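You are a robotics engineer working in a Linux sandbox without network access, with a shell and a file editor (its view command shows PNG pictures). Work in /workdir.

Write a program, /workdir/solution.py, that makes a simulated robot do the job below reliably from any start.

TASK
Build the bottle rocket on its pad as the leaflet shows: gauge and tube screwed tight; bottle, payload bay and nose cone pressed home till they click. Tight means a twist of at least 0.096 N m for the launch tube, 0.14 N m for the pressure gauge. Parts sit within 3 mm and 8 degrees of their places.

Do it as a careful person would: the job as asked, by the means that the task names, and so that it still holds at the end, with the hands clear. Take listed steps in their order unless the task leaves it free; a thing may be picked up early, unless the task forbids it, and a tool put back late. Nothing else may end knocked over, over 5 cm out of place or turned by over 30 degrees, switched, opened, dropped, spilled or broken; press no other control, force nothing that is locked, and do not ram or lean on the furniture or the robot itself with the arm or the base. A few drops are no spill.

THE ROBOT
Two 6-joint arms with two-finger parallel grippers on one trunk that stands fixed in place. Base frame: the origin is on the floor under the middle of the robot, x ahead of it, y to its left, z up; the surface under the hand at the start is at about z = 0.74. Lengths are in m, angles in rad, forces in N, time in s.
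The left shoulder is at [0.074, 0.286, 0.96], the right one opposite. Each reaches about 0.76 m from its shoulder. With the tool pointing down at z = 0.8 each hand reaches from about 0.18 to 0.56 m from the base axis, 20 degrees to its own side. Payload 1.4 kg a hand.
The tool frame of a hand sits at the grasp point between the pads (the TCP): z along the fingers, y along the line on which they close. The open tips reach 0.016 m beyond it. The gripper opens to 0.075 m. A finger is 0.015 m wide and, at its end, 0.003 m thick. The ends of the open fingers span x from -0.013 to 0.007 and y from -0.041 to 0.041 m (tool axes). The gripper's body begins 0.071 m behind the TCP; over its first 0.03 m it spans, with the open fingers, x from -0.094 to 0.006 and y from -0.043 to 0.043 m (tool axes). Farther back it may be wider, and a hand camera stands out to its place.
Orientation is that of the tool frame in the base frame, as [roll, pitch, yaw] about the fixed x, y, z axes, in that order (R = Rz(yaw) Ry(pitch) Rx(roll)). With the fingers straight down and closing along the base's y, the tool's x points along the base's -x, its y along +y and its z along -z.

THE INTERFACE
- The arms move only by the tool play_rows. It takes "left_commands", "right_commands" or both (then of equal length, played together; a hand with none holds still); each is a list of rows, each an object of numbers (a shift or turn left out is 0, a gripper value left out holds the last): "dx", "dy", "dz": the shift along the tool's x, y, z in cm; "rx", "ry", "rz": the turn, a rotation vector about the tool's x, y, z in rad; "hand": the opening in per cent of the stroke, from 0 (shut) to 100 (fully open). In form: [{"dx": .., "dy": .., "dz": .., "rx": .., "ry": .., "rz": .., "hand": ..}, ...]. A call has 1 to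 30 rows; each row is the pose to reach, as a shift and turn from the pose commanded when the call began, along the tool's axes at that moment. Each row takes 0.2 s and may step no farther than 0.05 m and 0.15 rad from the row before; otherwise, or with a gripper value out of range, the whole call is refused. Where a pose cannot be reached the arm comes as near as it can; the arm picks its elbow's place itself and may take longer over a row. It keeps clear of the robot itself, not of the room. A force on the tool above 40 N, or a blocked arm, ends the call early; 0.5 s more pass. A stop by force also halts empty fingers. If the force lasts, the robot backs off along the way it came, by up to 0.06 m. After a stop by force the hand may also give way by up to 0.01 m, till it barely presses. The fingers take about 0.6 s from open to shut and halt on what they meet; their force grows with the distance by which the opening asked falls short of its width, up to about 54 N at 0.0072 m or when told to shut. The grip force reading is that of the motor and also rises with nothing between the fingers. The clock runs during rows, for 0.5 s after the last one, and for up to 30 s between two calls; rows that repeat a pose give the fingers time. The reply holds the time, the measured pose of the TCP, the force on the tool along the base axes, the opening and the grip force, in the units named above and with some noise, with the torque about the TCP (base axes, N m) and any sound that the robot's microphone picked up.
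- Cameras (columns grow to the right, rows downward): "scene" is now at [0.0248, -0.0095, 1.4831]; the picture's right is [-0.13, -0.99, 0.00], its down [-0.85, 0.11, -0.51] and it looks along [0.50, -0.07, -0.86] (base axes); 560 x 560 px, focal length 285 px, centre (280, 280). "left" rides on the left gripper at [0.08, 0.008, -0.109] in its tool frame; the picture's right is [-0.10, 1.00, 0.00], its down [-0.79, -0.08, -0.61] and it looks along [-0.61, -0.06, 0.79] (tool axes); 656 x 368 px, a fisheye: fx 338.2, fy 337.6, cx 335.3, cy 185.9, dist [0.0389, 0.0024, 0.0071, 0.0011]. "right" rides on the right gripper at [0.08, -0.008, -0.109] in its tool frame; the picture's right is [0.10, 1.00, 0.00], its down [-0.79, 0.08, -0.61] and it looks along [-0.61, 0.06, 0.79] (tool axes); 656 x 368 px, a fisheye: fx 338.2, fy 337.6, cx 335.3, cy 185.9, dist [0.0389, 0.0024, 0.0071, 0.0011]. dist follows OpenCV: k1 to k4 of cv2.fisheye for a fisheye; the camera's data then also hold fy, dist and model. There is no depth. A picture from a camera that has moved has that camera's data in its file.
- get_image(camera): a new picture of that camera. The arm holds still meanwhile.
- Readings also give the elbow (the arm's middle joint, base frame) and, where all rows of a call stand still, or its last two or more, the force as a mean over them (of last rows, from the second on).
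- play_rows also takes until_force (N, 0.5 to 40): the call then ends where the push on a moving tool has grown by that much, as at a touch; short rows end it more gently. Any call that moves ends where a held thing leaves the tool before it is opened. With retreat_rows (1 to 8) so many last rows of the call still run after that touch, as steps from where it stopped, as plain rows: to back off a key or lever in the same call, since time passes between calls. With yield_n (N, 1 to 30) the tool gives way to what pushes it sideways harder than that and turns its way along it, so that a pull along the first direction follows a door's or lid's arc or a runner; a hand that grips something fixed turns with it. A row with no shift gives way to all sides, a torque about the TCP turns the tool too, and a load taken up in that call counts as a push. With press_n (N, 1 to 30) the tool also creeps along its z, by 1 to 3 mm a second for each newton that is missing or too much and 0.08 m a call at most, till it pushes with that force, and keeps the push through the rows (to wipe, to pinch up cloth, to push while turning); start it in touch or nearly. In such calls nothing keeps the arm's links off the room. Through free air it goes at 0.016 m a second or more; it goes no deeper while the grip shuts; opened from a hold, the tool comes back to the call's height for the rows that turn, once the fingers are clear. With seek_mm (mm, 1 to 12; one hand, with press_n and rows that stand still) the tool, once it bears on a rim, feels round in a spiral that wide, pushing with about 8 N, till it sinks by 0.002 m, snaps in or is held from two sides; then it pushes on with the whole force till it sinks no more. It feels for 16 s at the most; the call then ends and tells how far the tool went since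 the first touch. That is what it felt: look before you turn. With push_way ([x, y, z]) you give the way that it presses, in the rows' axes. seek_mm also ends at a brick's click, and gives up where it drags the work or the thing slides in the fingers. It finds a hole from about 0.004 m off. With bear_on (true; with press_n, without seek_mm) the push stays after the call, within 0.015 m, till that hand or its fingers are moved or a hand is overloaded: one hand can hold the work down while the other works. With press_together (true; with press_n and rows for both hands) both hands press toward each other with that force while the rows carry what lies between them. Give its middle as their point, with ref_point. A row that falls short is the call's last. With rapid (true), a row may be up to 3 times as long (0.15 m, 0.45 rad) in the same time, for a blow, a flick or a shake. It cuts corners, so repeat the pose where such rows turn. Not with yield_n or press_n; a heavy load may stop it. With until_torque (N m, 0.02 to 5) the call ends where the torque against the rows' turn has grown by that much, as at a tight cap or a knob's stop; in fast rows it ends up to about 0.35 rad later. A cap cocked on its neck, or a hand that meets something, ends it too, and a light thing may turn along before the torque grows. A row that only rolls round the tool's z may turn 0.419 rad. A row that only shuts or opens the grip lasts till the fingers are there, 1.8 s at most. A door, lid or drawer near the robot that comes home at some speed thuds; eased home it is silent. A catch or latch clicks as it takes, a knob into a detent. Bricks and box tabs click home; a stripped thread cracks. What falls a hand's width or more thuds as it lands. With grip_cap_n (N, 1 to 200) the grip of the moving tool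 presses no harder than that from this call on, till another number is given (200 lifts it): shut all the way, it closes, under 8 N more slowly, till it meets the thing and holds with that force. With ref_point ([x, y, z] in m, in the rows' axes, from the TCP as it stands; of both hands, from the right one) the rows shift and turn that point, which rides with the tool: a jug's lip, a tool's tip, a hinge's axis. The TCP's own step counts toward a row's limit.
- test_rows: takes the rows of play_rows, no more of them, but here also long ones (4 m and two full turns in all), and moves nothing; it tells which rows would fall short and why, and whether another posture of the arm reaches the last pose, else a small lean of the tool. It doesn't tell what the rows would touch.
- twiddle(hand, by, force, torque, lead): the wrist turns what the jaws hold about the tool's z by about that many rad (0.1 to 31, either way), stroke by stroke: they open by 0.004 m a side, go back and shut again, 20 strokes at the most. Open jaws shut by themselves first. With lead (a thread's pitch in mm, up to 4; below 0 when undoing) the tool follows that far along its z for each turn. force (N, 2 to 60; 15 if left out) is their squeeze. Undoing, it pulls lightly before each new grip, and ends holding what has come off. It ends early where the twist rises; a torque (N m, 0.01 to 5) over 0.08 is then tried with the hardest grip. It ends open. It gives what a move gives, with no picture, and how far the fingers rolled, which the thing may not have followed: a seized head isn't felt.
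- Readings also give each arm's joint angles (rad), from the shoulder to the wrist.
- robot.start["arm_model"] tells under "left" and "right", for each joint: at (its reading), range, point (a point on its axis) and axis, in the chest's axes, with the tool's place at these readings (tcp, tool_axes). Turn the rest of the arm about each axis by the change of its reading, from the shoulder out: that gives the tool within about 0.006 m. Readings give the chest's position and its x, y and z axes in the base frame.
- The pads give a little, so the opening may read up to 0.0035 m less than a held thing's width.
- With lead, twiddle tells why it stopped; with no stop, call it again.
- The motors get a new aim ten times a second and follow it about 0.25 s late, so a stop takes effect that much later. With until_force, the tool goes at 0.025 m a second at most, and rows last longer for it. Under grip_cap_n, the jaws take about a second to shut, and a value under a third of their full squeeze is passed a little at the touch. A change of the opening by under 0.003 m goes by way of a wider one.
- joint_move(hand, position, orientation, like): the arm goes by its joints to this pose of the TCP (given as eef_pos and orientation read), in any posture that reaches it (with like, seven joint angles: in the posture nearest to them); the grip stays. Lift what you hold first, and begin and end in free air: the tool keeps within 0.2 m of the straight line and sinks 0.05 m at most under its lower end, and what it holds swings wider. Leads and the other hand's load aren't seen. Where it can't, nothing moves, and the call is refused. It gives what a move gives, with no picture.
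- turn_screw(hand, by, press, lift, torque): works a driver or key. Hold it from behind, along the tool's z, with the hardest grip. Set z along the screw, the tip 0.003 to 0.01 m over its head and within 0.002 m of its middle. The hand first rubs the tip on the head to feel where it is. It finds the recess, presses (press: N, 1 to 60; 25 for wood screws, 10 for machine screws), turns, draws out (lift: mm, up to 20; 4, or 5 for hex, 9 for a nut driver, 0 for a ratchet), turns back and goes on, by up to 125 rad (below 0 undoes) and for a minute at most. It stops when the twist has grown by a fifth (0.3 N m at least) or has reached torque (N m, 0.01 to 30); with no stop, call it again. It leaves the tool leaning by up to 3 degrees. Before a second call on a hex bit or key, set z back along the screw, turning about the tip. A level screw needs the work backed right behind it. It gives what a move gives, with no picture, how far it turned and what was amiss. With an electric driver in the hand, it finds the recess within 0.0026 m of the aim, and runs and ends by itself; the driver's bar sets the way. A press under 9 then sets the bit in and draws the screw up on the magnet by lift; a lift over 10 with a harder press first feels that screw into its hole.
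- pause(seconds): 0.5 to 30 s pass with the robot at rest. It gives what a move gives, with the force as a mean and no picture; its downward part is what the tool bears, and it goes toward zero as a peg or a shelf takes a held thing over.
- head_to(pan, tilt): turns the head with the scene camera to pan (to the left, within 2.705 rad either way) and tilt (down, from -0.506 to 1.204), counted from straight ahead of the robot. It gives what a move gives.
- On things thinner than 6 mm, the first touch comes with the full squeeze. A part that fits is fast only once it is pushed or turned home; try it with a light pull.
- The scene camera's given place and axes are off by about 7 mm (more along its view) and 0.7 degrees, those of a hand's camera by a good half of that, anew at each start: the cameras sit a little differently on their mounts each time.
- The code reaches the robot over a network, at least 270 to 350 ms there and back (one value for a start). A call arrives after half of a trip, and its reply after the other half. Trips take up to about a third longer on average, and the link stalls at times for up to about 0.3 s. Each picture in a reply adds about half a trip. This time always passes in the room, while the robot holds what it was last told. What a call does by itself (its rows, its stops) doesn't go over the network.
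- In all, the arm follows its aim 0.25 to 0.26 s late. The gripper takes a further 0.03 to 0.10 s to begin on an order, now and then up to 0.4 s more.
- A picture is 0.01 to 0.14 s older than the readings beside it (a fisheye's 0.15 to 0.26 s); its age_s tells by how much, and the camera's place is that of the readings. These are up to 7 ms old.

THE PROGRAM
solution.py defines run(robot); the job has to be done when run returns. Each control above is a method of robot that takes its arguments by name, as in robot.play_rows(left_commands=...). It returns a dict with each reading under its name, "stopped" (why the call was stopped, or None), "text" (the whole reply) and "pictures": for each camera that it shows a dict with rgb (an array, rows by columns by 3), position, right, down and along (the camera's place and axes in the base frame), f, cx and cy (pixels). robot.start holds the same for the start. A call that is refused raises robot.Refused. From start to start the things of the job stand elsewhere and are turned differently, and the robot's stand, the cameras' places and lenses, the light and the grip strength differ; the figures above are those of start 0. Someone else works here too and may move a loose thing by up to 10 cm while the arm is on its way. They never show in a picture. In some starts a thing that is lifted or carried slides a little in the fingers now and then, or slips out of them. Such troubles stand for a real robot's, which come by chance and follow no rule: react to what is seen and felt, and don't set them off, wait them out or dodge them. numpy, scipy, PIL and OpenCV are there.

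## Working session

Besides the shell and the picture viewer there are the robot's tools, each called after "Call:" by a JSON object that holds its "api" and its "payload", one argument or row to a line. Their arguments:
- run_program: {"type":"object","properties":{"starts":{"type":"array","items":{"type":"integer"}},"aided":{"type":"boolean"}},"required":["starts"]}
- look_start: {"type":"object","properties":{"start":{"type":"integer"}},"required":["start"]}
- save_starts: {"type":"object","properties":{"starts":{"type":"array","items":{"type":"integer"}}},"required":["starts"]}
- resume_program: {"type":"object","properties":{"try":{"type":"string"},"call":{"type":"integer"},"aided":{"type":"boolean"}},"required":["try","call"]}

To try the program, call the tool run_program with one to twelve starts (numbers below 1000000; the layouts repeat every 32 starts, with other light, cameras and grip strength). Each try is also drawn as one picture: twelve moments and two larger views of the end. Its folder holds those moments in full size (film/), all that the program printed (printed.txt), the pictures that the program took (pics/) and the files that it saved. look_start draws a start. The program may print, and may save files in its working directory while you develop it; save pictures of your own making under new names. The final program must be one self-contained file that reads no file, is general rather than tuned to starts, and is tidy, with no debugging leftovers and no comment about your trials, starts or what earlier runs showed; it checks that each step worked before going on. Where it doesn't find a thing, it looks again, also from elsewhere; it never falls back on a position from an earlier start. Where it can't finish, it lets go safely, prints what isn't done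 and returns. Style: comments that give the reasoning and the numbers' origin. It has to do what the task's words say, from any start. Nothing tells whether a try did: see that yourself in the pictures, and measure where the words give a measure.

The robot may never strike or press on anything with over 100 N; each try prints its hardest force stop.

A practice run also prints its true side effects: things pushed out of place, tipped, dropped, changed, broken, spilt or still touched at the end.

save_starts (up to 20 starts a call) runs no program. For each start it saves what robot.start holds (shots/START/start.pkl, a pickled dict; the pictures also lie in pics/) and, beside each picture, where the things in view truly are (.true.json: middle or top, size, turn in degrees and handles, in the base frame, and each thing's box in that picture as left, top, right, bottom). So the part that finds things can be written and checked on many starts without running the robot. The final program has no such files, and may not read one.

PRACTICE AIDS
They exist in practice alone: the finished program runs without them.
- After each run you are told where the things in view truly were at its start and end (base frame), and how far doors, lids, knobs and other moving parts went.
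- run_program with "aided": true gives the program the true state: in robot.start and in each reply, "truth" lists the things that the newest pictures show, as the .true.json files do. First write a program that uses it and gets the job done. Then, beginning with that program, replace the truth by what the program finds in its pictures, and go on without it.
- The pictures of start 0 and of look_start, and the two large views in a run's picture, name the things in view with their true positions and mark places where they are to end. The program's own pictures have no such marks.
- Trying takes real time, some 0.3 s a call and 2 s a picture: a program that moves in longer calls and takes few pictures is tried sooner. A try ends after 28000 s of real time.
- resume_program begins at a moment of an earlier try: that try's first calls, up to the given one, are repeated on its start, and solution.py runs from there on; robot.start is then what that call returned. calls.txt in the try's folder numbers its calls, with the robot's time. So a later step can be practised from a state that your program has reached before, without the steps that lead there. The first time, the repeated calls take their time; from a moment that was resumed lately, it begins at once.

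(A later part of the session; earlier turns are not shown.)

Call:
{"api": "run_program", "payload": {
  "starts": [238,226,231,234,235,236,237,239,240,241,242,243],
  "aided": true
}}

```text
start 238: the program ran to its end; ended at 2110 s after 1467 calls; force stops 0; side effects: br nose is still touched; picture: runs/063_start238/film.png
truly, at the start (base frame, m): launch pad middle [0.516, -0.093, 0.761], turned -84.0 degrees; neck seal middle [0.679, -0.14, 0.744], turned -179.0 degrees; release collar middle [0.372, -0.143, 0.763], turned 160.0 degrees; fin can middle [0.389, 0.215, 0.771], turned -66.0 degrees; rocket fin middle [0.462, -0.323, 0.778], turned -96.0 degrees; rocket fin middle [0.504, -0.327, 0.778], turned -96.0 degrees; rocket fin middle [0.546, -0.332, 0.778], turned -96.0 degrees; rocket fin middle [0.587, -0.336, 0.778], turned -96.0 degrees; ballast weight middle [0.405, -0.514, 0.749], turned 160.0 degrees; rolled parachute middle [0.355, -0.291, 0.757], turned -68.0 degrees; launch tube middle [0.741, 0.075, 0.793], turned -100.0 degrees; rocket bottle middle [0.55, 0.16, 0.809], turned -160.0 degrees; payload bay middle [0.683, -0.342, 0.756], turned 1.0 degrees; nose cone middle [0.537, -0.466, 0.786], turned -37.0 degrees; pressure gauge middle [0.38, 0.055, 0.754], turned -174.0 degrees; fin holder middle [0.525, -0.327, 0.747], turned -96.0 degrees
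truly, at the end (base frame, m): launch pad middle [0.516, -0.093, 0.761], turned -85.0 degrees; release collar middle [0.513, -0.055, 0.785], turned -165.0 degrees; fin can middle [0.513, -0.055, 0.832], turned 96.0 degrees; rocket fin middle [0.571, -0.049, 0.843], turned 6.0 degrees; rocket fin middle [0.507, 0.003, 0.843], turned 96.0 degrees; rocket fin middle [0.519, -0.113, 0.844], turned -84.0 degrees; rocket fin middle [0.455, -0.061, 0.844], turned -174.0 degrees; ballast weight middle [0.515, -0.054, 0.942], turned -147.0 degrees; launch tube middle [0.512, -0.055, 0.814], turned -105.0 degrees; rocket bottle middle [0.513, -0.055, 0.86], turned 175.0 degrees; payload bay middle [0.514, -0.054, 0.924], turned 41.0 degrees; nose cone middle [0.506, -0.062, 0.996], turned 21.0 degrees; pressure gauge middle [0.488, -0.168, 0.776], turned -168.0 degrees; bottle holder middle [0.749, 0.125, 0.751], turned -101.0 degrees; fin holder middle [0.514, -0.326, 0.747], turned -96.0 degrees; leaflet middle [0.863, -0.284, 0.873], turned -82.0 degrees
29 gauge+; 57 screw gauge; 132 tube+; 168 screw tube; 237 seal; 257 !the seal is no longer between the fingers; 266 !the seal has moved; 268 seal+; 310 collar+; 352 can+; 390 fin+; 444 !the fin does not sit in its place; 444 fin+++++; 560 fin++; 623 fin; 623 turn can 108 False; 641 turn can 48 False+++; 745 fin; 745 turn can 90 False+++++++++; 944 askew 0.0; 944 bottle++++++++++++; 1150 !the bottle does not go in; 1154 bottle++++; 1239 askew 0.2; 1239 bay+; 1279 ballast+; 1316 chute++++; 1400 !the chute does not sit in its place; 1400 chute; 1400 nose+++++; END Enough() | cpu 250 real 56 min

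start 226: the program ran to its end; ended at 1510 s after 927 calls; force stops 0; side effects: none; picture: runs/063_start226/film.png
truly, at the start (base frame, m): launch pad middle [0.405, 0.109, 0.761], turned -86.0 degrees; neck seal middle [0.453, 0.283, 0.744], turned -124.0 degrees; release collar middle [0.585, 0.324, 0.763], turned 147.0 degrees; fin can middle [0.264, 0.22, 0.771], turned -78.0 degrees; rocket fin middle [0.282, -0.104, 0.778], turned -88.0 degrees; rocket fin middle [0.324, -0.102, 0.778], turned -88.0 degrees; rocket fin middle [0.366, -0.101, 0.778], turned -88.0 degrees; rocket fin middle [0.408, -0.099, 0.778], turned -88.0 degrees; ballast weight middle [0.493, -0.09, 0.749], turned 115.0 degrees; rolled parachute middle [0.512, -0.229, 0.757], turned -77.0 degrees; launch tube middle [0.418, 0.372, 0.793], turned -95.0 degrees; rocket bottle middle [0.325, 0.468, 0.809], turned -31.0 degrees; payload bay middle [0.269, 0.057, 0.756], turned -164.0 degrees; nose cone middle [0.579, 0.016, 0.786], turned -24.0 degrees; pressure gauge middle [0.546, 0.117, 0.754], turned 59.0 degrees; bottle holder middle [0.422, 0.421, 0.751], turned -95.0 degrees
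truly, at the end (base frame, m): launch pad middle [0.404, 0.109, 0.761], turned -86.0 degrees; release collar middle [0.402, 0.146, 0.785], turned 122.0 degrees; fin can middle [0.402, 0.146, 0.831], turned 95.0 degrees; rocket fin middle [0.46, 0.151, 0.844], turned 5.0 degrees; rocket fin middle [0.407, 0.089, 0.844], turned -85.0 degrees; rocket fin middle [0.397, 0.204, 0.844], turned 95.0 degrees; rocket fin middle [0.344, 0.141, 0.844], turned -175.0 degrees; launch tube middle [0.401, 0.147, 0.814], turned -96.0 degrees; rocket bottle middle [0.402, 0.146, 0.86], turned -79.0 degrees; payload bay middle [0.402, 0.146, 0.924], turned -131.0 degrees; nose cone middle [0.402, 0.146, 0.979], turned -40.0 degrees; pressure gauge middle [0.374, 0.035, 0.776], turned 80.0 degrees; bottle holder middle [0.422, 0.421, 0.751], turned -96.0 degrees
29 gauge++; 72 screw gauge; 164 tube+; 197 screw tube; 261 seal+; 303 collar+; 345 can+; 384 fin++; 450 fin+++; 534 fin+; 581 fin; 581 turn can 90 False+++; 695 askew 0.9; 695 bottle+; 743 askew 1.1; 743 bay; 757 !the bay is not well between the fingers; 757 seek bay+; 806 ballast+; 847 chute+; 880 nose+; 925 askew 1.0 | cpu 127 real 38 min

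start 231: the program ran to its end; ended at 1387 s after 885 calls; force stops 0; side effects: none; picture: runs/063_start231/film.png
truly, at the start (base frame, m): launch pad middle [0.45, 0.037, 0.761], turned -90.0 degrees; neck seal middle [0.693, 0.126, 0.744], turned -123.0 degrees; release collar middle [0.449, 0.248, 0.763], turned 94.0 degrees; fin can middle [0.318, 0.314, 0.771], turned -30.0 degrees; rocket fin middle [0.35, -0.186, 0.778], turned -73.0 degrees; rocket fin middle [0.39, -0.174, 0.778], turned -73.0 degrees; rocket fin middle [0.43, -0.161, 0.778], turned -73.0 degrees; rocket fin middle [0.47, -0.149, 0.778], turned -73.0 degrees; ballast weight middle [0.316, -0.054, 0.749], turned 156.0 degrees; rolled parachute middle [0.585, 0.068, 0.757], turned 61.0 degrees; launch tube middle [0.595, 0.202, 0.793], turned -89.0 degrees; rocket bottle middle [0.556, 0.476, 0.809], turned 88.0 degrees; payload bay middle [0.488, -0.287, 0.756], turned 72.0 degrees; nose cone middle [0.331, -0.349, 0.786], turned -164.0 degrees; pressure gauge middle [0.324, 0.18, 0.754], turned 63.0 degrees; bottle holder middle [0.594, 0.252, 0.751], turned -89.0 degrees
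truly, at the end (base frame, m): launch pad middle [0.449, 0.038, 0.761], turned -90.0 degrees; release collar middle [0.45, 0.076, 0.785], turned 75.0 degrees; fin can middle [0.45, 0.076, 0.831], turned 178.0 degrees; rocket fin middle [0.508, 0.073, 0.844], turned -2.0 degrees; rocket fin middle [0.452, 0.134, 0.844], turned 88.0 degrees; rocket fin middle [0.448, 0.018, 0.844], turned -92.0 degrees; rocket fin middle [0.392, 0.078, 0.844], turned 178.0 degrees; launch tube middle [0.449, 0.075, 0.814], turned -70.0 degrees; rocket bottle middle [0.45, 0.076, 0.86], turned 42.0 degrees; payload bay middle [0.45, 0.076, 0.924], turned 120.0 degrees; nose cone middle [0.45, 0.076, 0.979], turned -49.0 degrees; pressure gauge middle [0.414, -0.035, 0.776], turned 128.0 degrees
29 gauge+; 59 screw gauge; 152 tube+; 185 screw tube; 247 seal+; 286 collar+; 325 can+; 365 fin+++; 463 fin+; 509 fin; 509 turn can 73 False; 527 turn can 4 False+; 593 fin; 593 turn can 91 False+; 659 askew -0.9; 659 bottle+; 714 askew -1.2; 714 bay+; 761 ballast+; 796 chute+; 832 nose+; 883 askew -1.4 | cpu 130 real 37 min

start 234: the program ran to its end; ended at 1487 s after 876 calls; force stops 0; side effects: none; picture: runs/063_start234/film.png
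truly, at the start (base frame, m): launch pad middle [0.321, 0.035, 0.761], turned 177.0 degrees; neck seal middle [0.326, 0.208, 0.744], turned -159.0 degrees; release collar middle [0.543, 0.139, 0.763], turned -1.0 degrees; fin can middle [0.288, 0.318, 0.771], turned 149.0 degrees; rocket fin middle [0.306, -0.181, 0.778], turned -69.0 degrees; rocket fin middle [0.345, -0.166, 0.778], turned -69.0 degrees; rocket fin middle [0.385, -0.151, 0.778], turned -69.0 degrees; rocket fin middle [0.424, -0.137, 0.778], turned -69.0 degrees; ballast weight middle [0.317, -0.385, 0.749], turned 111.0 degrees; rolled parachute middle [0.322, -0.292, 0.757], turned 165.0 degrees; launch tube middle [0.498, 0.306, 0.793], turned -95.0 degrees; rocket bottle middle [0.424, 0.176, 0.809], turned 134.0 degrees; payload bay middle [0.534, 0.026, 0.756], turned -171.0 degrees; nose cone middle [0.535, -0.118, 0.786], turned 145.0 degrees; pressure gauge middle [0.41, 0.288, 0.754], turned 101.0 degrees; fin holder middle [0.364, -0.156, 0.747], turned -69.0 degrees
truly, at the end (base frame, m): launch pad middle [0.321, 0.035, 0.761], turned 178.0 degrees; release collar middle [0.359, 0.033, 0.785], turned -21.0 degrees; fin can middle [0.359, 0.033, 0.831], turned 176.0 degrees; rocket fin middle [0.364, 0.091, 0.844], turned 86.0 degrees; rocket fin middle [0.417, 0.029, 0.844], turned -4.0 degrees; rocket fin middle [0.301, 0.037, 0.844], turned 176.0 degrees; rocket fin middle [0.355, -0.025, 0.844], turned -94.0 degrees; launch tube middle [0.359, 0.033, 0.814], turned -92.0 degrees; rocket bottle middle [0.359, 0.033, 0.86], turned 108.0 degrees; payload bay middle [0.359, 0.033, 0.924], turned 174.0 degrees; nose cone middle [0.359, 0.033, 0.979], turned 169.0 degrees;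 pressure gauge middle [0.25, 0.073, 0.776], turned 34.0 degrees
29 gauge+; 61 screw gauge; 144 tube+; 173 screw tube; 228 seal; 244 !the seal is no longer between the fingers; 249 seek seal+; 302 !the seal does not sit in its place; 302 seal; 313 !the left arm was stopped: stopped in row 4 (left hand): the held th; 316 seal+; 342 collar; 345 !the collar has moved; 345 collar+; 389 can+; 426 fin+; 473 fin++; 539 fin; 539 turn can -84 False+; 601 fin; 601 turn can -90 False+; 665 askew -1.1; 665 bottle+; 719 askew -1.4; 719 bay+; 758 ballast+; 792 chute+; 827 nose+; 874 askew -1.8 | cpu 145 real 37 min

start 235: the program ran to its end; ended at 1410 s after 866 calls; force stops 0; side effects: none; picture: runs/063_start235/film.png
truly, at the start (base frame, m): launch pad middle [0.473, 0.004, 0.761], turned -34.0 degrees; neck seal middle [0.399, 0.216, 0.744], turned -139.0 degrees; release collar middle [0.57, 0.407, 0.763], turned -49.0 degrees; fin can middle [0.412, 0.414, 0.771], turned 104.0 degrees; rocket fin middle [0.488, -0.195, 0.778], turned -114.0 degrees; rocket fin middle [0.526, -0.212, 0.778], turned -114.0 degrees; rocket fin middle [0.564, -0.229, 0.778], turned -114.0 degrees; rocket fin middle [0.603, -0.246, 0.778], turned -114.0 degrees; ballast weight middle [0.707, -0.101, 0.749], turned 168.0 degrees; rolled parachute middle [0.39, -0.297, 0.757], turned -173.0 degrees; launch tube middle [0.648, 0.184, 0.793], turned -90.0 degrees; rocket bottle middle [0.509, 0.197, 0.809], turned -156.0 degrees; payload bay middle [0.698, -0.005, 0.756], turned 104.0 degrees; nose cone middle [0.698, -0.401, 0.786], turned 25.0 degrees; pressure gauge middle [0.556, 0.321, 0.754], turned -107.0 degrees; fin holder middle [0.546, -0.218, 0.747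], turned -114.0 degrees
truly, at the end (base frame, m): launch pad middle [0.472, 0.004, 0.761], turned -34.0 degrees; release collar middle [0.442, 0.025, 0.785], turned -107.0 degrees; fin can middle [0.442, 0.025, 0.831], turned -124.0 degrees; rocket fin middle [0.489, -0.008, 0.844], turned -34.0 degrees; rocket fin middle [0.474, 0.073, 0.844], turned 56.0 degrees; rocket fin middle [0.394, 0.058, 0.844], turned 146.0 degrees; rocket fin middle [0.409, -0.023, 0.844], turned -124.0 degrees; launch tube middle [0.441, 0.025, 0.814], turned -35.0 degrees; rocket bottle middle [0.442, 0.025, 0.86], turned 174.0 degrees; payload bay middle [0.442, 0.025, 0.924], turned 84.0 degrees; nose cone middle [0.442, 0.025, 0.979], turned 75.0 degrees; pressure gauge middle [0.513, -0.066, 0.776], turned -114.0 degrees
29 gauge++; 69 screw gauge; 161 tube+; 197 screw tube; 262 seal+; 304 collar+; 347 can+; 385 fin+; 434 fin+; 484 fin; 484 turn can -134 False++; 571 fin; 571 turn can -91 False+; 639 askew 0.4; 639 bottle+; 688 askew 1.0; 688 bay++; 748 ballast+; 784 chute+; 820 nose+; 864 askew 0.2 | cpu 127 real 37 min

start 236: the program ran to its end; ended at 1520 s after 906 calls; force stops 0; side effects: none; picture: runs/063_start236/film.png
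truly, at the start (base frame, m): launch pad middle [0.35, 0.087, 0.761], turned -90.0 degrees; neck seal middle [0.228, 0.058, 0.744], turned -54.0 degrees; release collar middle [0.275, 0.282, 0.763], turned 8.0 degrees; fin can middle [0.452, 0.478, 0.771], turned 1.0 degrees; rocket fin middle [0.252, -0.102, 0.778], turned -90.0 degrees; rocket fin middle [0.294, -0.102, 0.778], turned -90.0 degrees; rocket fin middle [0.336, -0.102, 0.778], turned -90.0 degrees; rocket fin middle [0.378, -0.102, 0.778], turned -90.0 degrees; ballast weight middle [0.468, -0.146, 0.749], turned -136.0 degrees; rolled parachute middle [0.28, -0.203, 0.757], turned -144.0 degrees; launch tube middle [0.431, 0.27, 0.793], turned -96.0 degrees; rocket bottle middle [0.485, 0.129, 0.809], turned -59.0 degrees; payload bay middle [0.35, -0.333, 0.756], turned 101.0 degrees; nose cone middle [0.479, 0.003, 0.786], turned -63.0 degrees; pressure gauge middle [0.528, 0.326, 0.754], turned 101.0 degrees; fin holder middle [0.315, -0.1, 0.747], turned -90.0 degrees
truly, at the end (base frame, m): launch pad middle [0.35, 0.088, 0.761], turned -90.0 degrees; release collar middle [0.35, 0.125, 0.785], turned 59.0 degrees; fin can middle [0.351, 0.125, 0.831], turned 2.0 degrees; rocket fin middle [0.352, 0.067, 0.844], turned -88.0 degrees; rocket fin middle [0.409, 0.127, 0.844], turned 2.0 degrees; rocket fin middle [0.35, 0.183, 0.844], turned 92.0 degrees; rocket fin middle [0.293, 0.124, 0.844], turned -178.0 degrees; launch tube middle [0.35, 0.125, 0.814], turned -80.0 degrees; rocket bottle middle [0.351, 0.125, 0.86], turned -74.0 degrees; payload bay middle [0.351, 0.125, 0.924], turned 109.0 degrees; nose cone middle [0.351, 0.125, 0.979], turned -100.0 degrees; pressure gauge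 middle [0.315, 0.015, 0.776], turned 94.0 degrees; bottle holder middle [0.436, 0.32, 0.751], turned -97.0 degrees
29 gauge+; 59 screw gauge; 141 tube+; 171 screw tube; 224 seal; 240 !the seal is no longer between the fingers; 240 seal+; 283 collar; 286 !the collar has moved; 286 collar+; 331 can+; 373 fin+++; 463 fin+; 509 fin+; 548 !the left arm was stopped: out of reach; 552 fin+; 587 fin; 587 turn can 72 False+++; 690 askew 1.6; 690 bottle+; 742 askew -1.9; 742 bay+; 783 ballast+; 818 chute+; 855 nose+; 904 askew -1.5 | cpu 143 real 37 min

start 237: the program ran to its end; ended at 1489 s after 890 calls; force stops 0; side effects: none; picture: runs/063_start237/film.png
truly, at the start (base frame, m): launch pad middle [0.427, -0.102, 0.761], turned -84.0 degrees; neck seal middle [0.345, 0.108, 0.744], turned -78.0 degrees; release collar middle [0.594, -0.079, 0.763], turned -160.0 degrees; fin can middle [0.425, 0.195, 0.771], turned -73.0 degrees; rocket fin middle [0.377, -0.302, 0.778], turned -86.0 degrees; rocket fin middle [0.419, -0.299, 0.778], turned -86.0 degrees; rocket fin middle [0.461, -0.296, 0.778], turned -86.0 degrees; rocket fin middle [0.502, -0.294, 0.778], turned -86.0 degrees; ballast weight middle [0.619, -0.492, 0.749], turned -24.0 degrees; rolled parachute middle [0.573, -0.274, 0.757], turned 31.0 degrees; launch tube middle [0.578, 0.027, 0.793], turned -82.0 degrees; rocket bottle middle [0.439, 0.085, 0.809], turned -142.0 degrees; payload bay middle [0.615, -0.402, 0.756], turned -113.0 degrees; nose cone middle [0.399, -0.467, 0.786], turned -24.0 degrees; pressure gauge middle [0.284, -0.208, 0.754], turned 96.0 degrees; fin holder middle [0.439, -0.295, 0.747], turned -86.0 degrees
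truly, at the end (base frame, m): launch pad middle [0.426, -0.102, 0.761], turned -85.0 degrees; release collar middle [0.423, -0.064, 0.785], turned -152.0 degrees; fin can middle [0.423, -0.064, 0.831], turned -85.0 degrees; rocket fin middle [0.428, -0.122, 0.844], turned -85.0 degrees; rocket fin middle [0.365, -0.069, 0.844], turned -175.0 degrees; rocket fin middle [0.48, -0.059, 0.844], turned 5.0 degrees; rocket fin middle [0.418, -0.006, 0.844], turned 95.0 degrees; launch tube middle [0.422, -0.064, 0.814], turned -45.0 degrees; rocket bottle middle [0.423, -0.064, 0.86], turned -149.0 degrees; payload bay middle [0.423, -0.064, 0.924], turned -68.0 degrees; nose cone middle [0.423, -0.064, 0.979], turned 33.0 degrees; pressure gauge middle [0.397, -0.177, 0.776], turned 136.0 degrees; fin holder middle [0.435, -0.295, 0.747], turned -86.0 degrees
29 gauge+; 59 screw gauge; 138 tube+; 172 screw tube; 232 seal+; 275 collar+; 317 can+; 354 fin+; 404 fin+; 454 fin++; 525 fin+++++; 650 askew -0.4; 650 bottle++; 719 askew 0.1; 719 bay+; 766 ballast+; 801 chute+; 837 nose+; 888 askew 0.4 | cpu 135 real 37 min

start 239: the program ran to its end; ended at 1302 s after 844 calls; force stops 0; side effects: none; picture: runs/063_start239/film.png
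truly, at the start (base frame, m): launch pad middle [0.485, -0.114, 0.761], turned -92.0 degrees; neck seal middle [0.638, -0.129, 0.744], turned -2.0 degrees; release collar middle [0.447, 0.1, 0.763], turned -106.0 degrees; fin can middle [0.449, 0.211, 0.771], turned -143.0 degrees; rocket fin middle [0.356, -0.313, 0.778], turned -87.0 degrees; rocket fin middle [0.398, -0.311, 0.778], turned -87.0 degrees; rocket fin middle [0.44, -0.309, 0.778], turned -87.0 degrees; rocket fin middle [0.482, -0.307, 0.778], turned -87.0 degrees; ballast weight middle [0.352, -0.162, 0.749], turned -138.0 degrees; rolled parachute middle [0.649, -0.247, 0.757], turned 174.0 degrees; launch tube middle [0.71, 0.076, 0.793], turned -109.0 degrees; rocket bottle middle [0.718, 0.308, 0.809], turned 174.0 degrees; payload bay middle [0.646, -0.331, 0.756], turned 30.0 degrees; nose cone middle [0.497, -0.412, 0.786], turned -126.0 degrees; pressure gauge middle [0.552, 0.111, 0.754], turned -176.0 degrees; fin holder middle [0.419, -0.308, 0.747], turned -87.0 degrees
truly, at the end (base frame, m): launch pad middle [0.484, -0.114, 0.761], turned -92.0 degrees; release collar middle [0.486, -0.077, 0.785], turned -117.0 degrees; fin can middle [0.485, -0.077, 0.831], turned -3.0 degrees; rocket fin middle [0.488, -0.019, 0.844], turned 87.0 degrees; rocket fin middle [0.543, -0.079, 0.844], turned -3.0 degrees; rocket fin middle [0.482, -0.135, 0.844], turned -93.0 degrees; rocket fin middle [0.427, -0.074, 0.844], turned 177.0 degrees; launch tube middle [0.486, -0.076, 0.814], turned -102.0 degrees; rocket bottle middle [0.485, -0.077, 0.86], turned 133.0 degrees; payload bay middle [0.485, -0.077, 0.924], turned 57.0 degrees; nose cone middle [0.485, -0.077, 0.979], turned -90.0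 degrees; pressure gauge middle [0.447, -0.185, 0.776], turned 174.0 degrees; fin holder middle [0.417, -0.308, 0.747], turned -88.0 degrees
29 gauge+; 59 screw gauge; 133 tube+; 162 screw tube; 253 seal+; 290 !the right arm was stopped: stopped in row 1 (right hand): the held ; 294 seal; 300 !the seal is no longer between the fingers; 303 collar+; 343 can+; 387 fin+; 432 fin+; 477 fin; 477 turn can 84 False++; 563 fin; 563 turn can 90 False+; 623 askew -0.2; 623 bottle+; 676 askew -0.7; 676 bay+; 720 ballast+; 756 chute+; 794 nose+; 842 askew -0.5 | cpu 112 real 33 min

start 240: the program ran to its end; ended at 1417 s after 910 calls; force stops 0; side effects: none; picture: runs/063_start240/film.png
truly, at the start (base frame, m): launch pad middle [0.391, 0.042, 0.761], turned 38.0 degrees; neck seal middle [0.413, 0.377, 0.744], turned -14.0 degrees; release collar middle [0.285, 0.233, 0.763], turned -84.0 degrees; fin can middle [0.309, 0.469, 0.771], turned 115.0 degrees; rocket fin middle [0.41, -0.167, 0.778], turned -100.0 degrees; rocket fin middle [0.452, -0.175, 0.778], turned -100.0 degrees; rocket fin middle [0.493, -0.182, 0.778], turned -100.0 degrees; rocket fin middle [0.534, -0.19, 0.778], turned -100.0 degrees; ballast weight middle [0.358, -0.383, 0.749], turned -175.0 degrees; rolled parachute middle [0.244, -0.126, 0.757], turned -8.0 degrees; launch tube middle [0.589, 0.173, 0.793], turned -85.0 degrees; rocket bottle middle [0.481, 0.268, 0.809], turned 65.0 degrees; payload bay middle [0.63, 0.075, 0.756], turned -61.0 degrees; nose cone middle [0.249, -0.196, 0.786], turned 82.0 degrees; pressure gauge middle [0.252, 0.313, 0.754], turned -38.0 degrees; bottle holder middle [0.585, 0.223, 0.751], turned -85.0 degrees
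truly, at the end (base frame, m): launch pad middle [0.391, 0.042, 0.761], turned 38.0 degrees; release collar middle [0.361, 0.019, 0.785], turned -116.0 degrees; fin can middle [0.362, 0.019, 0.831], turned 130.0 degrees; rocket fin middle [0.406, 0.056, 0.844], turned 40.0 degrees; rocket fin middle [0.399, -0.026, 0.844], turned -50.0 degrees; rocket fin middle [0.325, 0.063, 0.844], turned 130.0 degrees; rocket fin middle [0.318, -0.019, 0.844], turned -140.0 degrees; launch tube middle [0.361, 0.019, 0.814], turned -82.0 degrees; rocket bottle middle [0.362, 0.019, 0.86], turned 28.0 degrees; payload bay middle [0.362, 0.019, 0.924], turned -45.0 degrees; nose cone middle [0.362, 0.019, 0.979], turned 121.0 degrees; pressure gauge middle [0.47, 0.059, 0.776], turned -50.0 degrees
29 gauge+; 61 screw gauge; 135 tube+; 165 screw tube; 218 seal; 235 !the seal is no longer between the fingers; 235 seek seal+; 277 collar++; 332 can+; 370 fin+; 418 fin+++++; 564 fin; 564 turn can -132 False+; 631 fin; 631 turn can -91 False+; 696 askew 1.7; 696 bottle+; 743 askew 2.4; 743 bay; 746 !the bay has moved; 748 bay+; 789 ballast+; 827 chute+; 860 nose+; 908 askew 2.3 | cpu 136 real 38 min

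start 241: the program ran to its end; ended at 1598 s after 965 calls; force stops 0; side effects: none; picture: runs/063_start241/film.png
truly, at the start (base frame, m): launch pad middle [0.455, -0.037, 0.761], turned 174.0 degrees; neck seal middle [0.717, -0.012, 0.744], turned -165.0 degrees; release collar middle [0.381, 0.212, 0.763], turned -141.0 degrees; fin can middle [0.453, 0.361, 0.771], turned 79.0 degrees; rocket fin middle [0.454, -0.248, 0.778], turned -80.0 degrees; rocket fin middle [0.495, -0.241, 0.778], turned -80.0 degrees; rocket fin middle [0.537, -0.234, 0.778], turned -80.0 degrees; rocket fin middle [0.578, -0.227, 0.778], turned -80.0 degrees; ballast weight middle [0.581, -0.44, 0.749], turned -59.0 degrees; rolled parachute middle [0.58, -0.348, 0.757], turned -106.0 degrees; launch tube middle [0.648, 0.246, 0.793], turned -109.0 degrees; rocket bottle middle [0.731, 0.089, 0.809], turned 93.0 degrees; payload bay middle [0.671, -0.092, 0.756], turned 94.0 degrees; nose cone middle [0.409, -0.418, 0.786], turned -54.0 degrees; pressure gauge middle [0.504, 0.174, 0.754], turned -33.0 degrees; fin holder middle [0.515, -0.235, 0.747], turned -80.0 degrees
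truly, at the end (base frame, m): launch pad middle [0.455, -0.036, 0.761], turned 173.0 degrees; release collar middle [0.493, -0.041, 0.785], turned -172.0 degrees; fin can middle [0.493, -0.041, 0.831], turned 81.0 degrees; rocket fin middle [0.484, -0.098, 0.844], turned -99.0 degrees; rocket fin middle [0.55, -0.05, 0.844], turned -9.0 degrees; rocket fin middle [0.435, -0.031, 0.844], turned 171.0 degrees; rocket fin middle [0.502, 0.017, 0.844], turned 81.0 degrees; launch tube middle [0.492, -0.041, 0.814], turned -112.0 degrees; rocket bottle middle [0.493, -0.041, 0.86], turned 78.0 degrees; payload bay middle [0.493, -0.041, 0.924], turned 105.0 degrees; nose cone middle [0.493, -0.041, 0.979], turned -39.0 degrees; pressure gauge middle [0.387, 0.008, 0.776], turned -35.0 degrees
29 gauge; 32 !the gauge has moved; 34 gauge+; 66 screw gauge; 143 tube++; 191 screw tube; 264 seal; 264 rake seal; 278 seek seal; 309 !the seal has moved; 309 seal; 328 !the seal is no longer between the fingers; 328 seek seal+; 376 collar+; 421 can; 432 !the can has moved; 434 can+; 472 fin+; 518 fin+; 567 fin; 567 turn can 79 False+; 634 fin+++; 728 askew -1.3; 728 bottle++; 797 askew -1.1; 797 bay+; 840 ballast+; 881 chute+; 917 nose+; 963 askew -1.7 | cpu 173 real 40 min

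start 242: the program ran to its end; ended at 2023 s after 1341 calls; force stops 0; side effects: none; picture: runs/063_start242/film.png
truly, at the start (base frame, m): launch pad middle [0.443, 0.053, 0.761], turned 12.0 degrees; neck seal middle [0.432, 0.187, 0.744], turned -4.0 degrees; release collar middle [0.331, 0.258, 0.763], turned 161.0 degrees; fin can middle [0.227, 0.141, 0.771], turned 176.0 degrees; rocket fin middle [0.31, -0.164, 0.778], turned -74.0 degrees; rocket fin middle [0.351, -0.152, 0.778], turned -74.0 degrees; rocket fin middle [0.391, -0.141, 0.778], turned -74.0 degrees; rocket fin middle [0.431, -0.13, 0.778], turned -74.0 degrees; ballast weight middle [0.254, -0.249, 0.749], turned 15.0 degrees; rolled parachute middle [0.503, -0.073, 0.757], turned -3.0 degrees; launch tube middle [0.511, 0.292, 0.793], turned -82.0 degrees; rocket bottle middle [0.549, 0.383, 0.809], turned -115.0 degrees; payload bay middle [0.221, 0.015, 0.756], turned 155.0 degrees; nose cone middle [0.375, -0.261, 0.786], turned -81.0 degrees; pressure gauge middle [0.345, 0.434, 0.754], turned 38.0 degrees; fin holder middle [0.37, -0.144, 0.747], turned -74.0 degrees
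truly, at the end (base frame, m): launch pad middle [0.443, 0.053, 0.761], turned 12.0 degrees; release collar middle [0.406, 0.044, 0.785], turned 60.0 degrees; fin can middle [0.407, 0.044, 0.831], turned -168.0 degrees; rocket fin middle [0.418, -0.013, 0.844], turned -78.0 degrees; rocket fin middle [0.463, 0.057, 0.844], turned 12.0 degrees; rocket fin middle [0.395, 0.101, 0.844], turned 102.0 degrees; rocket fin middle [0.35, 0.032, 0.844], turned -168.0 degrees; launch tube middle [0.406, 0.044, 0.814], turned -77.0 degrees; rocket bottle middle [0.407, 0.044, 0.86], turned -159.0 degrees; payload bay middle [0.407, 0.044, 0.924], turned 177.0 degrees; nose cone middle [0.407, 0.044, 0.979], turned -61.0 degrees; pressure gauge middle [0.521, 0.034, 0.776], turned 7.0 degrees
29 gauge+; 56 screw gauge; 157 tube+; 185 screw tube; 241 seal+; 286 !the seal does not sit in its place; 286 seal; 300 !the left arm was stopped: stopped in row 4 (left hand): the held th; 327 !the seal is not well between the fingers; 354 !the seal is no longer between the fingers; 354 seal+; 403 !the seal does not sit in its place; 403 seal; 417 !the seal is not well between the fingers; 436 !the left arm was stopped: stopped in row 4 (left hand): the held th; 439 seal+; 469 collar+; 514 can+; 551 fin+++; 644 fin+++; 736 fin+; 785 fin; 785 turn can 96 False++; 878 askew -1.6; 878 bottle+; 926 bay+; 974 ballast++++++++++++; 1154 !the ballast does not go in; 1158 ballast+++++++; 1258 chute+; 1294 nose+; 1339 askew -1.1 | cpu 195 real 51 min

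start 243: the program ran to its end; ended at 2167 s after 1408 calls; force stops 0; side effects: br chute is still touched; picture: runs/063_start243/film.png
truly, at the start (base frame, m): launch pad middle [0.371, 0.032, 0.761], turned -91.0 degrees; neck seal middle [0.27, 0.413, 0.744], turned 105.0 degrees; release collar middle [0.273, 0.224, 0.763], turned 59.0 degrees; fin can middle [0.366, 0.336, 0.771], turned -158.0 degrees; rocket fin middle [0.269, -0.205, 0.778], turned -76.0 degrees; rocket fin middle [0.31, -0.196, 0.778], turned -76.0 degrees; rocket fin middle [0.351, -0.186, 0.778], turned -76.0 degrees; rocket fin middle [0.391, -0.176, 0.778], turned -76.0 degrees; ballast weight middle [0.28, -0.294, 0.749], turned -103.0 degrees; rolled parachute middle [0.262, -0.005, 0.757], turned -150.0 degrees; launch tube middle [0.579, 0.195, 0.793], turned -66.0 degrees; rocket bottle middle [0.478, 0.406, 0.766], turned 42.0 degrees; payload bay middle [0.546, -0.046, 0.756], turned -40.0 degrees; nose cone middle [0.415, -0.314, 0.786], turned -137.0 degrees; pressure gauge middle [0.256, 0.075, 0.754], turned -39.0 degrees; fin holder middle [0.33, -0.188, 0.747], turned -76.0 degrees
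truly, at the end (base frame, m): launch pad middle [0.371, 0.032, 0.761], turned -91.0 degrees; release collar middle [0.373, 0.069, 0.785], turned 31.0 degrees; fin can middle [0.373, 0.069, 0.832], turned -1.0 degrees; rocket fin middle [0.374, 0.127, 0.844], turned 89.0 degrees; rocket fin middle [0.431, 0.068, 0.843], turned -1.0 degrees; rocket fin middle [0.315, 0.07, 0.844], turned 179.0 degrees; rocket fin middle [0.372, 0.011, 0.843], turned -91.0 degrees; ballast weight middle [0.373, 0.069, 0.941], turned -15.0 degrees; rolled parachute middle [0.372, 0.068, 0.968], turned -158.0 degrees; launch tube middle [0.372, 0.069, 0.814], turned -51.0 degrees; rocket bottle middle [0.373, 0.069, 0.86], turned -159.0 degrees; payload bay middle [0.373, 0.069, 0.924], turned -27.0 degrees; nose cone middle [0.415, -0.314, 0.786], turned -137.0 degrees; pressure gauge middle [0.334, -0.04, 0.776], turned -24.0 degrees; bottle holder middle [0.558, 0.241, 0.751], turned -66.0 degrees; fin holder middle [0.326, -0.189, 0.747], turned -77.0 degrees
29 gauge+; 56 screw gauge; 134 tube+; 164 screw tube; 220 seal; 236 !the seal is no longer between the fingers; 241 seek seal; 266 !the left arm was stopped: stopped in row 9 (left hand): the held th; 269 aside seal+; 284 seal+; 309 !the seal is no longer between the fingers; 309 seal; 325 !the left arm was stopped: stopped in row 4 (left hand): the held th; 336 seek seal; 378 !the right arm was stopped: stopped in row 4 (right hand): the held ; 381 aside seal; 381 !no way to bring the seal to its place; 384 seal+; 409 collar+; 452 can+; 489 fin+++; 577 fin+++; 668 fin; 668 turn can -95 False+; 730 fin; 730 turn can -90 False++; 814 askew 0.2; 814 bottle+; 865 askew -0.1; 865 bay+; 907 ballast; 916 !the ballast has moved; 916 ballast++;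 982 chute++++++++++++; 1157 !the chute does not go in; 1318 aside chute+; 1332 chute+++++; END Enough() | cpu 242 real 56 min
```

```bash
cd /workdir; awk -F'[][]' '$2>=982 && $2<=1060' runs/063_start243/log.txt | cut -c1-165; echo ......; awk -F'[][]' '$2>=1150 && $2<=1180' runs/063_start243/log.txt | cut -c1-165
```

```text
[982] look r | ballast 0.53 e[  0.4 -10.    0.9] t0/180
[982] home? ballast [ 0.6 -0.1 -0.5] lean 0.4 score 0.53
[982] mark
[982] === chute
[982] leg 3.3 left tilt 20 goal
[985] look l | chute 1.04 e[-3.1 -7.7  0. ] t0/0
[990] look l | chute 0.93 e[-3.1 -7.7  0. ] t0/0
[994] gap 26.9
[996] look l | chute 0.95 e[-3.2 -7.   0.4] t1/1
[996] leg 3.5 left tilt 20 goal
[998] look l | chute 0.96 e[-0.7 -9.2  0.8] t0/0 | ballast 0.72 e[-0.2 -9.   0.9] t0/180
[1000] helper worth 1.6 far 0.25
[1001] aligned chute aside [0. 0. 0.]
[1002] look l | chute 0.92 e[-0.6 -9.   0.7] t0/1 | ballast 0.76 e[-0.3 -9.   0.8] t0/180
[1003] look r | chute 1.00 e[-0.4 -9.1  0.6] t0/1 | ballast 0.57 e[-0.3 -9.1  0.6] t0/180
[1004]   to 15.5 h 15.6 off [-0.3  0. ] [0.2 0.2 0.2] F [ 0.8 -0.1  0.3] 
[1005]   to 12.5 h 13.2 off [0.3 0.3] [0.1 0.1 0.2] F [ 1.3 -0.3  0.6] 
[1006] look l | chute 0.97 e[-0.8 -9.2  0.7] t0/1 | ballast 0.75 e[-0.3 -9.1  0.6] t0/180
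[1007] look r | chute 0.86 e[-0.8 -9.1  0.9] t0/1 | ballast 0.62 e[-0.2 -9.1  0.6] t0/180
[1008]   to 9.5 h 10.5 off [0.5 0.3] [-0.   0.2  0.1] F [ 1.1 -0.7  0.3] 
[1009]   to 6.5 h 6.7 off [0.1 1.1] [-0.2  0.   0.2] F [-0.6 -0.2 -0.1] 
[1010]   to 3.5 h 6.2 off [-0.1 -0.1] [-0.2 -0.3  0.1] F [ 1.9 -0.8  2.5] 
[1011]   to 0.5 h 6.0 off [-0.1 -0.4] [-0.2 -0.2  0.1] F [ 2.  -1.3  4.9] 
[1012]   to -2.5 h 5.6 off [ 0.4 -0.7] [-0.4 -0.5  0.1] F [ 2.8 -1.4  7.3] 
[1014] aligned chute aside [-0.8  0.8  0. ]
[1015] look l | chute 0.96 e[-0.3 -9.3  0.8] t0/1 | ballast 0.73 e[-0.4 -9.1  0.5] t0/180
[1016] look r | chute 0.90 e[-0.4 -9.3  1.2] t1/1 | ballast 0.57 e[-0.2 -9.3  0.5] t0/180
[1017]   to 15.5 h 16.6 off [-0.2 -1. ] [-0.2  0.   0.2] F [ 1.5 -1.2  1.2] 
[1018]   to 12.5 h 13.1 off [-0.3 -0.1] [-0.1  0.1  0.1] F [ 0.3 -1.5  1.1] 
[1019] look l | chute 0.97 e[ 0.1 -8.7  1.3] t0/1 | ballast 0.75 e[-0.2 -9.2  0.5] t0/180
[1020] look r | chute 0.78 e[ 0.3 -8.9  1.4] t0/1 | ballast 0.60 e[-0.1 -9.3  0.4] t0/180
[1021]   to 9.5 h 10.5 off [0.3 0. ] [-0.2 -0.   0. ] F [ 1.1 -0.8  0.4] 
[1022]   to 6.5 h 7.4 off [ 0.6 -0.1] [-0.2 -0.   0. ] F [-0.4  0.1  0.2] 
[1023]   to 3.5 h 6.1 off [ 0.6 -0.4] [-0.2 -0.1  0. ] F [ 1.3 -0.6  1.9] 
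[1024]   to 0.5 h 5.9 off [-0.2 -1.2] [-0.2 -0.4 -0.1] F [-2.2  2.6  0.9] 
[1025]   to -2.5 h 6.3 off [-0.4 -1.3] [-0.5 -0.7 -0.2] F [ 3.5 -1.5  5.6] 
[1027] aligned chute aside [ 0.1 -1.6  0. ]
[1028] look l | chute 0.97 e[-0.7 -9.   1. ] t0/1 | ballast 0.76 e[-0.2 -9.2  0.4] t0/180
[1029] look r | chute 0.81 e[-0.6 -9.1  1.3] t1/1 | ballast 0.57 e[ 0.1 -9.4  0.4] t0/180
[1030]   to 15.5 h 19.9 off [-1.1  0.3] [-0.3 -0.4 -0.2] F [-0.1  0.3  1.1] 
[1031]   to 12.5 h 14.6 off [-0.2  0.3] [-0.   0.1  0.2] F [-4.1  3.3 -2.2] 
[1032] look l | chute 0.95 e[-0.2 -9.7  0.8] t0/1 | ballast 0.76 e[ 0.1 -9.4  0.4] t0/180
[1033] look r | chute 0.79 e[-0.2 -9.7  1.1] t0/1 | ballast 0.61 e[ 0.2 -9.4  0.3] t0/180
[1034]   to 9.5 h 11.8 off [ 0.6 -1.4] [-0.1 -0.  -0.2] F [ 1.7 -0.5  1.5] 
[1035]   to 6.5 h 7.5 off [-0.2 -0.5] [ 0.1  0.2 -0.2] F [ 1.2 -0.7  0.4] 
[1036]   to 3.5 h 6.3 off [0.3 0. ] [ 0.   0.1 -0.1] F [ 1.9 -1.2  3.5] 
[1037]   to 0.5 h 6.2 off [ 0.1 -0.5] [-0.2 -0.2 -0.2] F [ 1.6 -1.2  4.3] 
[1038]   to -2.5 h 6.2 off [ 0.7 -0.1] [-0.3 -0.4 -0.1] F [0.6 0.5 5. ] 
[1040] aligned chute aside [1.2 1.5 0. ]
[1041] look l | chute 0.97 e[-0.2 -8.9  0.8] t0/1 | ballast 0.74 e[-0.  -9.3  0.3] t0/180
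[1042] look r | chute 0.87 e[-0.1 -8.9  1.2] t1/1 | ballast 0.54 e[ 0.2 -9.5  0.3] t0/180
[1043]   to 15.5 h 17.1 off [-1.3 -1.6] [0.1 0.  0.1] F [ 0.9 -1.   0.4] 
[1044]   to 12.5 h 14.3 off [-0.1 -0.1] [ 0.2 -0.   0.1] F [ 0.  -1.2  0.5] 
[1045] look l | chute 0.96 e[ 0.5 -9.4  1.3] t0/1 | ballast 0.75 e[ 0.2 -9.4  0.3] t0/180
[1046] look r | chute 0.77 e[ 0.6 -9.5  1.5] t0/1 | ballast 0.60 e[ 0.3 -9.5  0.3] t0/180
[1047]   to 9.5 h 11.1 off [0.5 0.3] [0.2 0.  0.1] F [ 1.9 -1.4  1.6] 
[1048]   to 6.5 h 6.7 off [0.5 0.5] [0.2 0.  0.1] F [ 1.1 -0.8  1. ] 
[1049]   to 3.5 h 6.0 off [ 0.6 -0. ] [0.2 0.  0.1] F [ 1.7 -1.4  2.9] 
[1050]   to 0.5 h 6.3 off [ 0.3 -0.2] [-0.1 -0.4 -0. ] F [ 2.1 -1.7  4.4] 
[1051]   to -2.5 h 6.1 off [ 0.5 -0.2] [-0.2 -0.7 -0.1] F [ 0.3 -1.   4.6] 
[1053] aligned chute aside [-2.2 -0.4  0. ]
[1054] look l | chute 0.94 e[-0.1 -9.1  0.5] t0/1 | ballast 0.72 e[ 0.1 -9.2  0.2] t0/180
[1055] look r | chute 0.81 e[ 0.1 -9.2  0.8] t1/1 | ballast 0.54 e[ 0.4 -9.5  0.3] t0/180
[1056]   to 15.5 h 14.5 off [2.3 2.6] [ 0.1  0.5 -0.2] F [ 1.  -0.8  0.8] 
[1057]   to 12.5 h 12.1 off [-0.6 -0.1] [ 0.1 -0.2  0.1] F [ 5.1 -2.8  2.3] 
[1058] look l | chute 0.96 e[-0.6 -9.5  0.9] t0/1 | ballast 0.75 e[ 0.3 -9.5  0.2] t0/180
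[1059] look r | chute 0.78 e[ 0.4 -9.5  1.2] t0/1 | ballast 0.63 e[ 0.4 -9.6  0.2] t0/180
[1060]   to 9.5 h 10.2 off [0.5 0.1] [ 0.1 -0.2  0.2] F [ 4.1 -3.2  2.1] 
......
[1150] look l | chute 0.90 e[ 1.2 -9.2  0. ] t0/1 | ballast 0.74 e[ 1.  -9.8 -0.1] t1/180
[1151] look r | chute 0.77 e[ 1.3 -9.2  0.4] t0/1 | ballast 0.56 e[ 1.1 -9.9 -0.1] t1/180
[1152]   to 9.5 h 9.2 off [-0.5  0.9] [ 0.2  0.1 -0.3] F [ 4.1 -2.8  2. ] 
[1153]   to 6.5 h 7.0 off [-0.1  1.5] [ 0.1  0.1 -0.1] F [ 1.2 -0.8  0.7] 
[1154]   to 3.5 h 6.4 off [0.2 0.3] [-0.  -0.1 -0.2] F [ 0.3 -1.4  2.7] 
[1155]   to 0.5 h 6.5 off [0.1 0.1] [-0.2 -0.4 -0.2] F [ 1.9 -0.3  4.1] 
[1157] TROUBLE the chute does not go in
[1160] look l | chute 0.95 e[ 1.3 -9.5  0.1] t1/2
[1161] look r | chute 0.81 e[ 1.8 -9.8  0.8] t1/2
[1161] === chute
[1161] leg 3.4 left tilt 20 goal
[1164] look l | chute 0.90 e[  2.  -10.    0.7] t1/1 | ballast 0.67 e[ 1.8 -9.7 -0. ] t1/180
[1166] helper worth 1.8 far 0.25
[1167] aligned chute aside [0. 0. 0.]
[1168] look l | chute 0.94 e[ 1.5 -9.3  0.7] t1/1 | ballast 0.70 e[ 1.7 -9.6 -0.1] t1/180
[1169] look r | chute 0.85 e[ 1.1 -9.2  0.9] t1/1 | ballast 0.59 e[ 1.5 -9.7  0. ] t0/180
[1170]   to 15.5 h 14.1 off [-0.3 -0.8] [ 0.4  0.3 -0.1] F [-2.8  2.4 -1.8] 
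[1171]   to 12.5 h 12.9 off [-0.4 -1.3] [ 0.2  0.3 -0.1] F [ 3.7 -2.8  2.1] 
[1172] look l | chute 0.97 e[ 1.1 -9.3  0.7] t0/1 | ballast 0.72 e[ 1.4 -9.6  0. ] t0/180
[1173] look r | chute 0.73 e[ 1.1 -9.3  1.6] t0/1 | ballast 0.72 e[ 1.4 -9.6  0. ] t0/180
[1174]   to 9.5 h 7.8 off [-0.5 -0.7] [ 0.1  0.1 -0.2] F [ 4.5 -2.8  1.9] 
[1175]   to 6.5 h 5.5 off [-0.2  1.2] [ 0.1 -0.  -0. ] F [ 1.7 -1.5  0.6] 
[1176]   to 3.5 h 5.4 off [0.2 0.9] [ 0.  -0.1 -0. ] F [ 1.1 -1.3  4.2] 
[1177]   to 0.5 h 5.2 off [0.1 0.5] [-0.2 -0.4 -0. ] F [-1.2  1.6  3.9] 
[1179] aligned chute aside [-0.8  0.8  0. ]
[1180] look l | chute 0.95 e[ 0.7 -9.5  0.7] t1/1 | ballast 0.74 e[ 1.3 -9.4  0. ] t0/180
```

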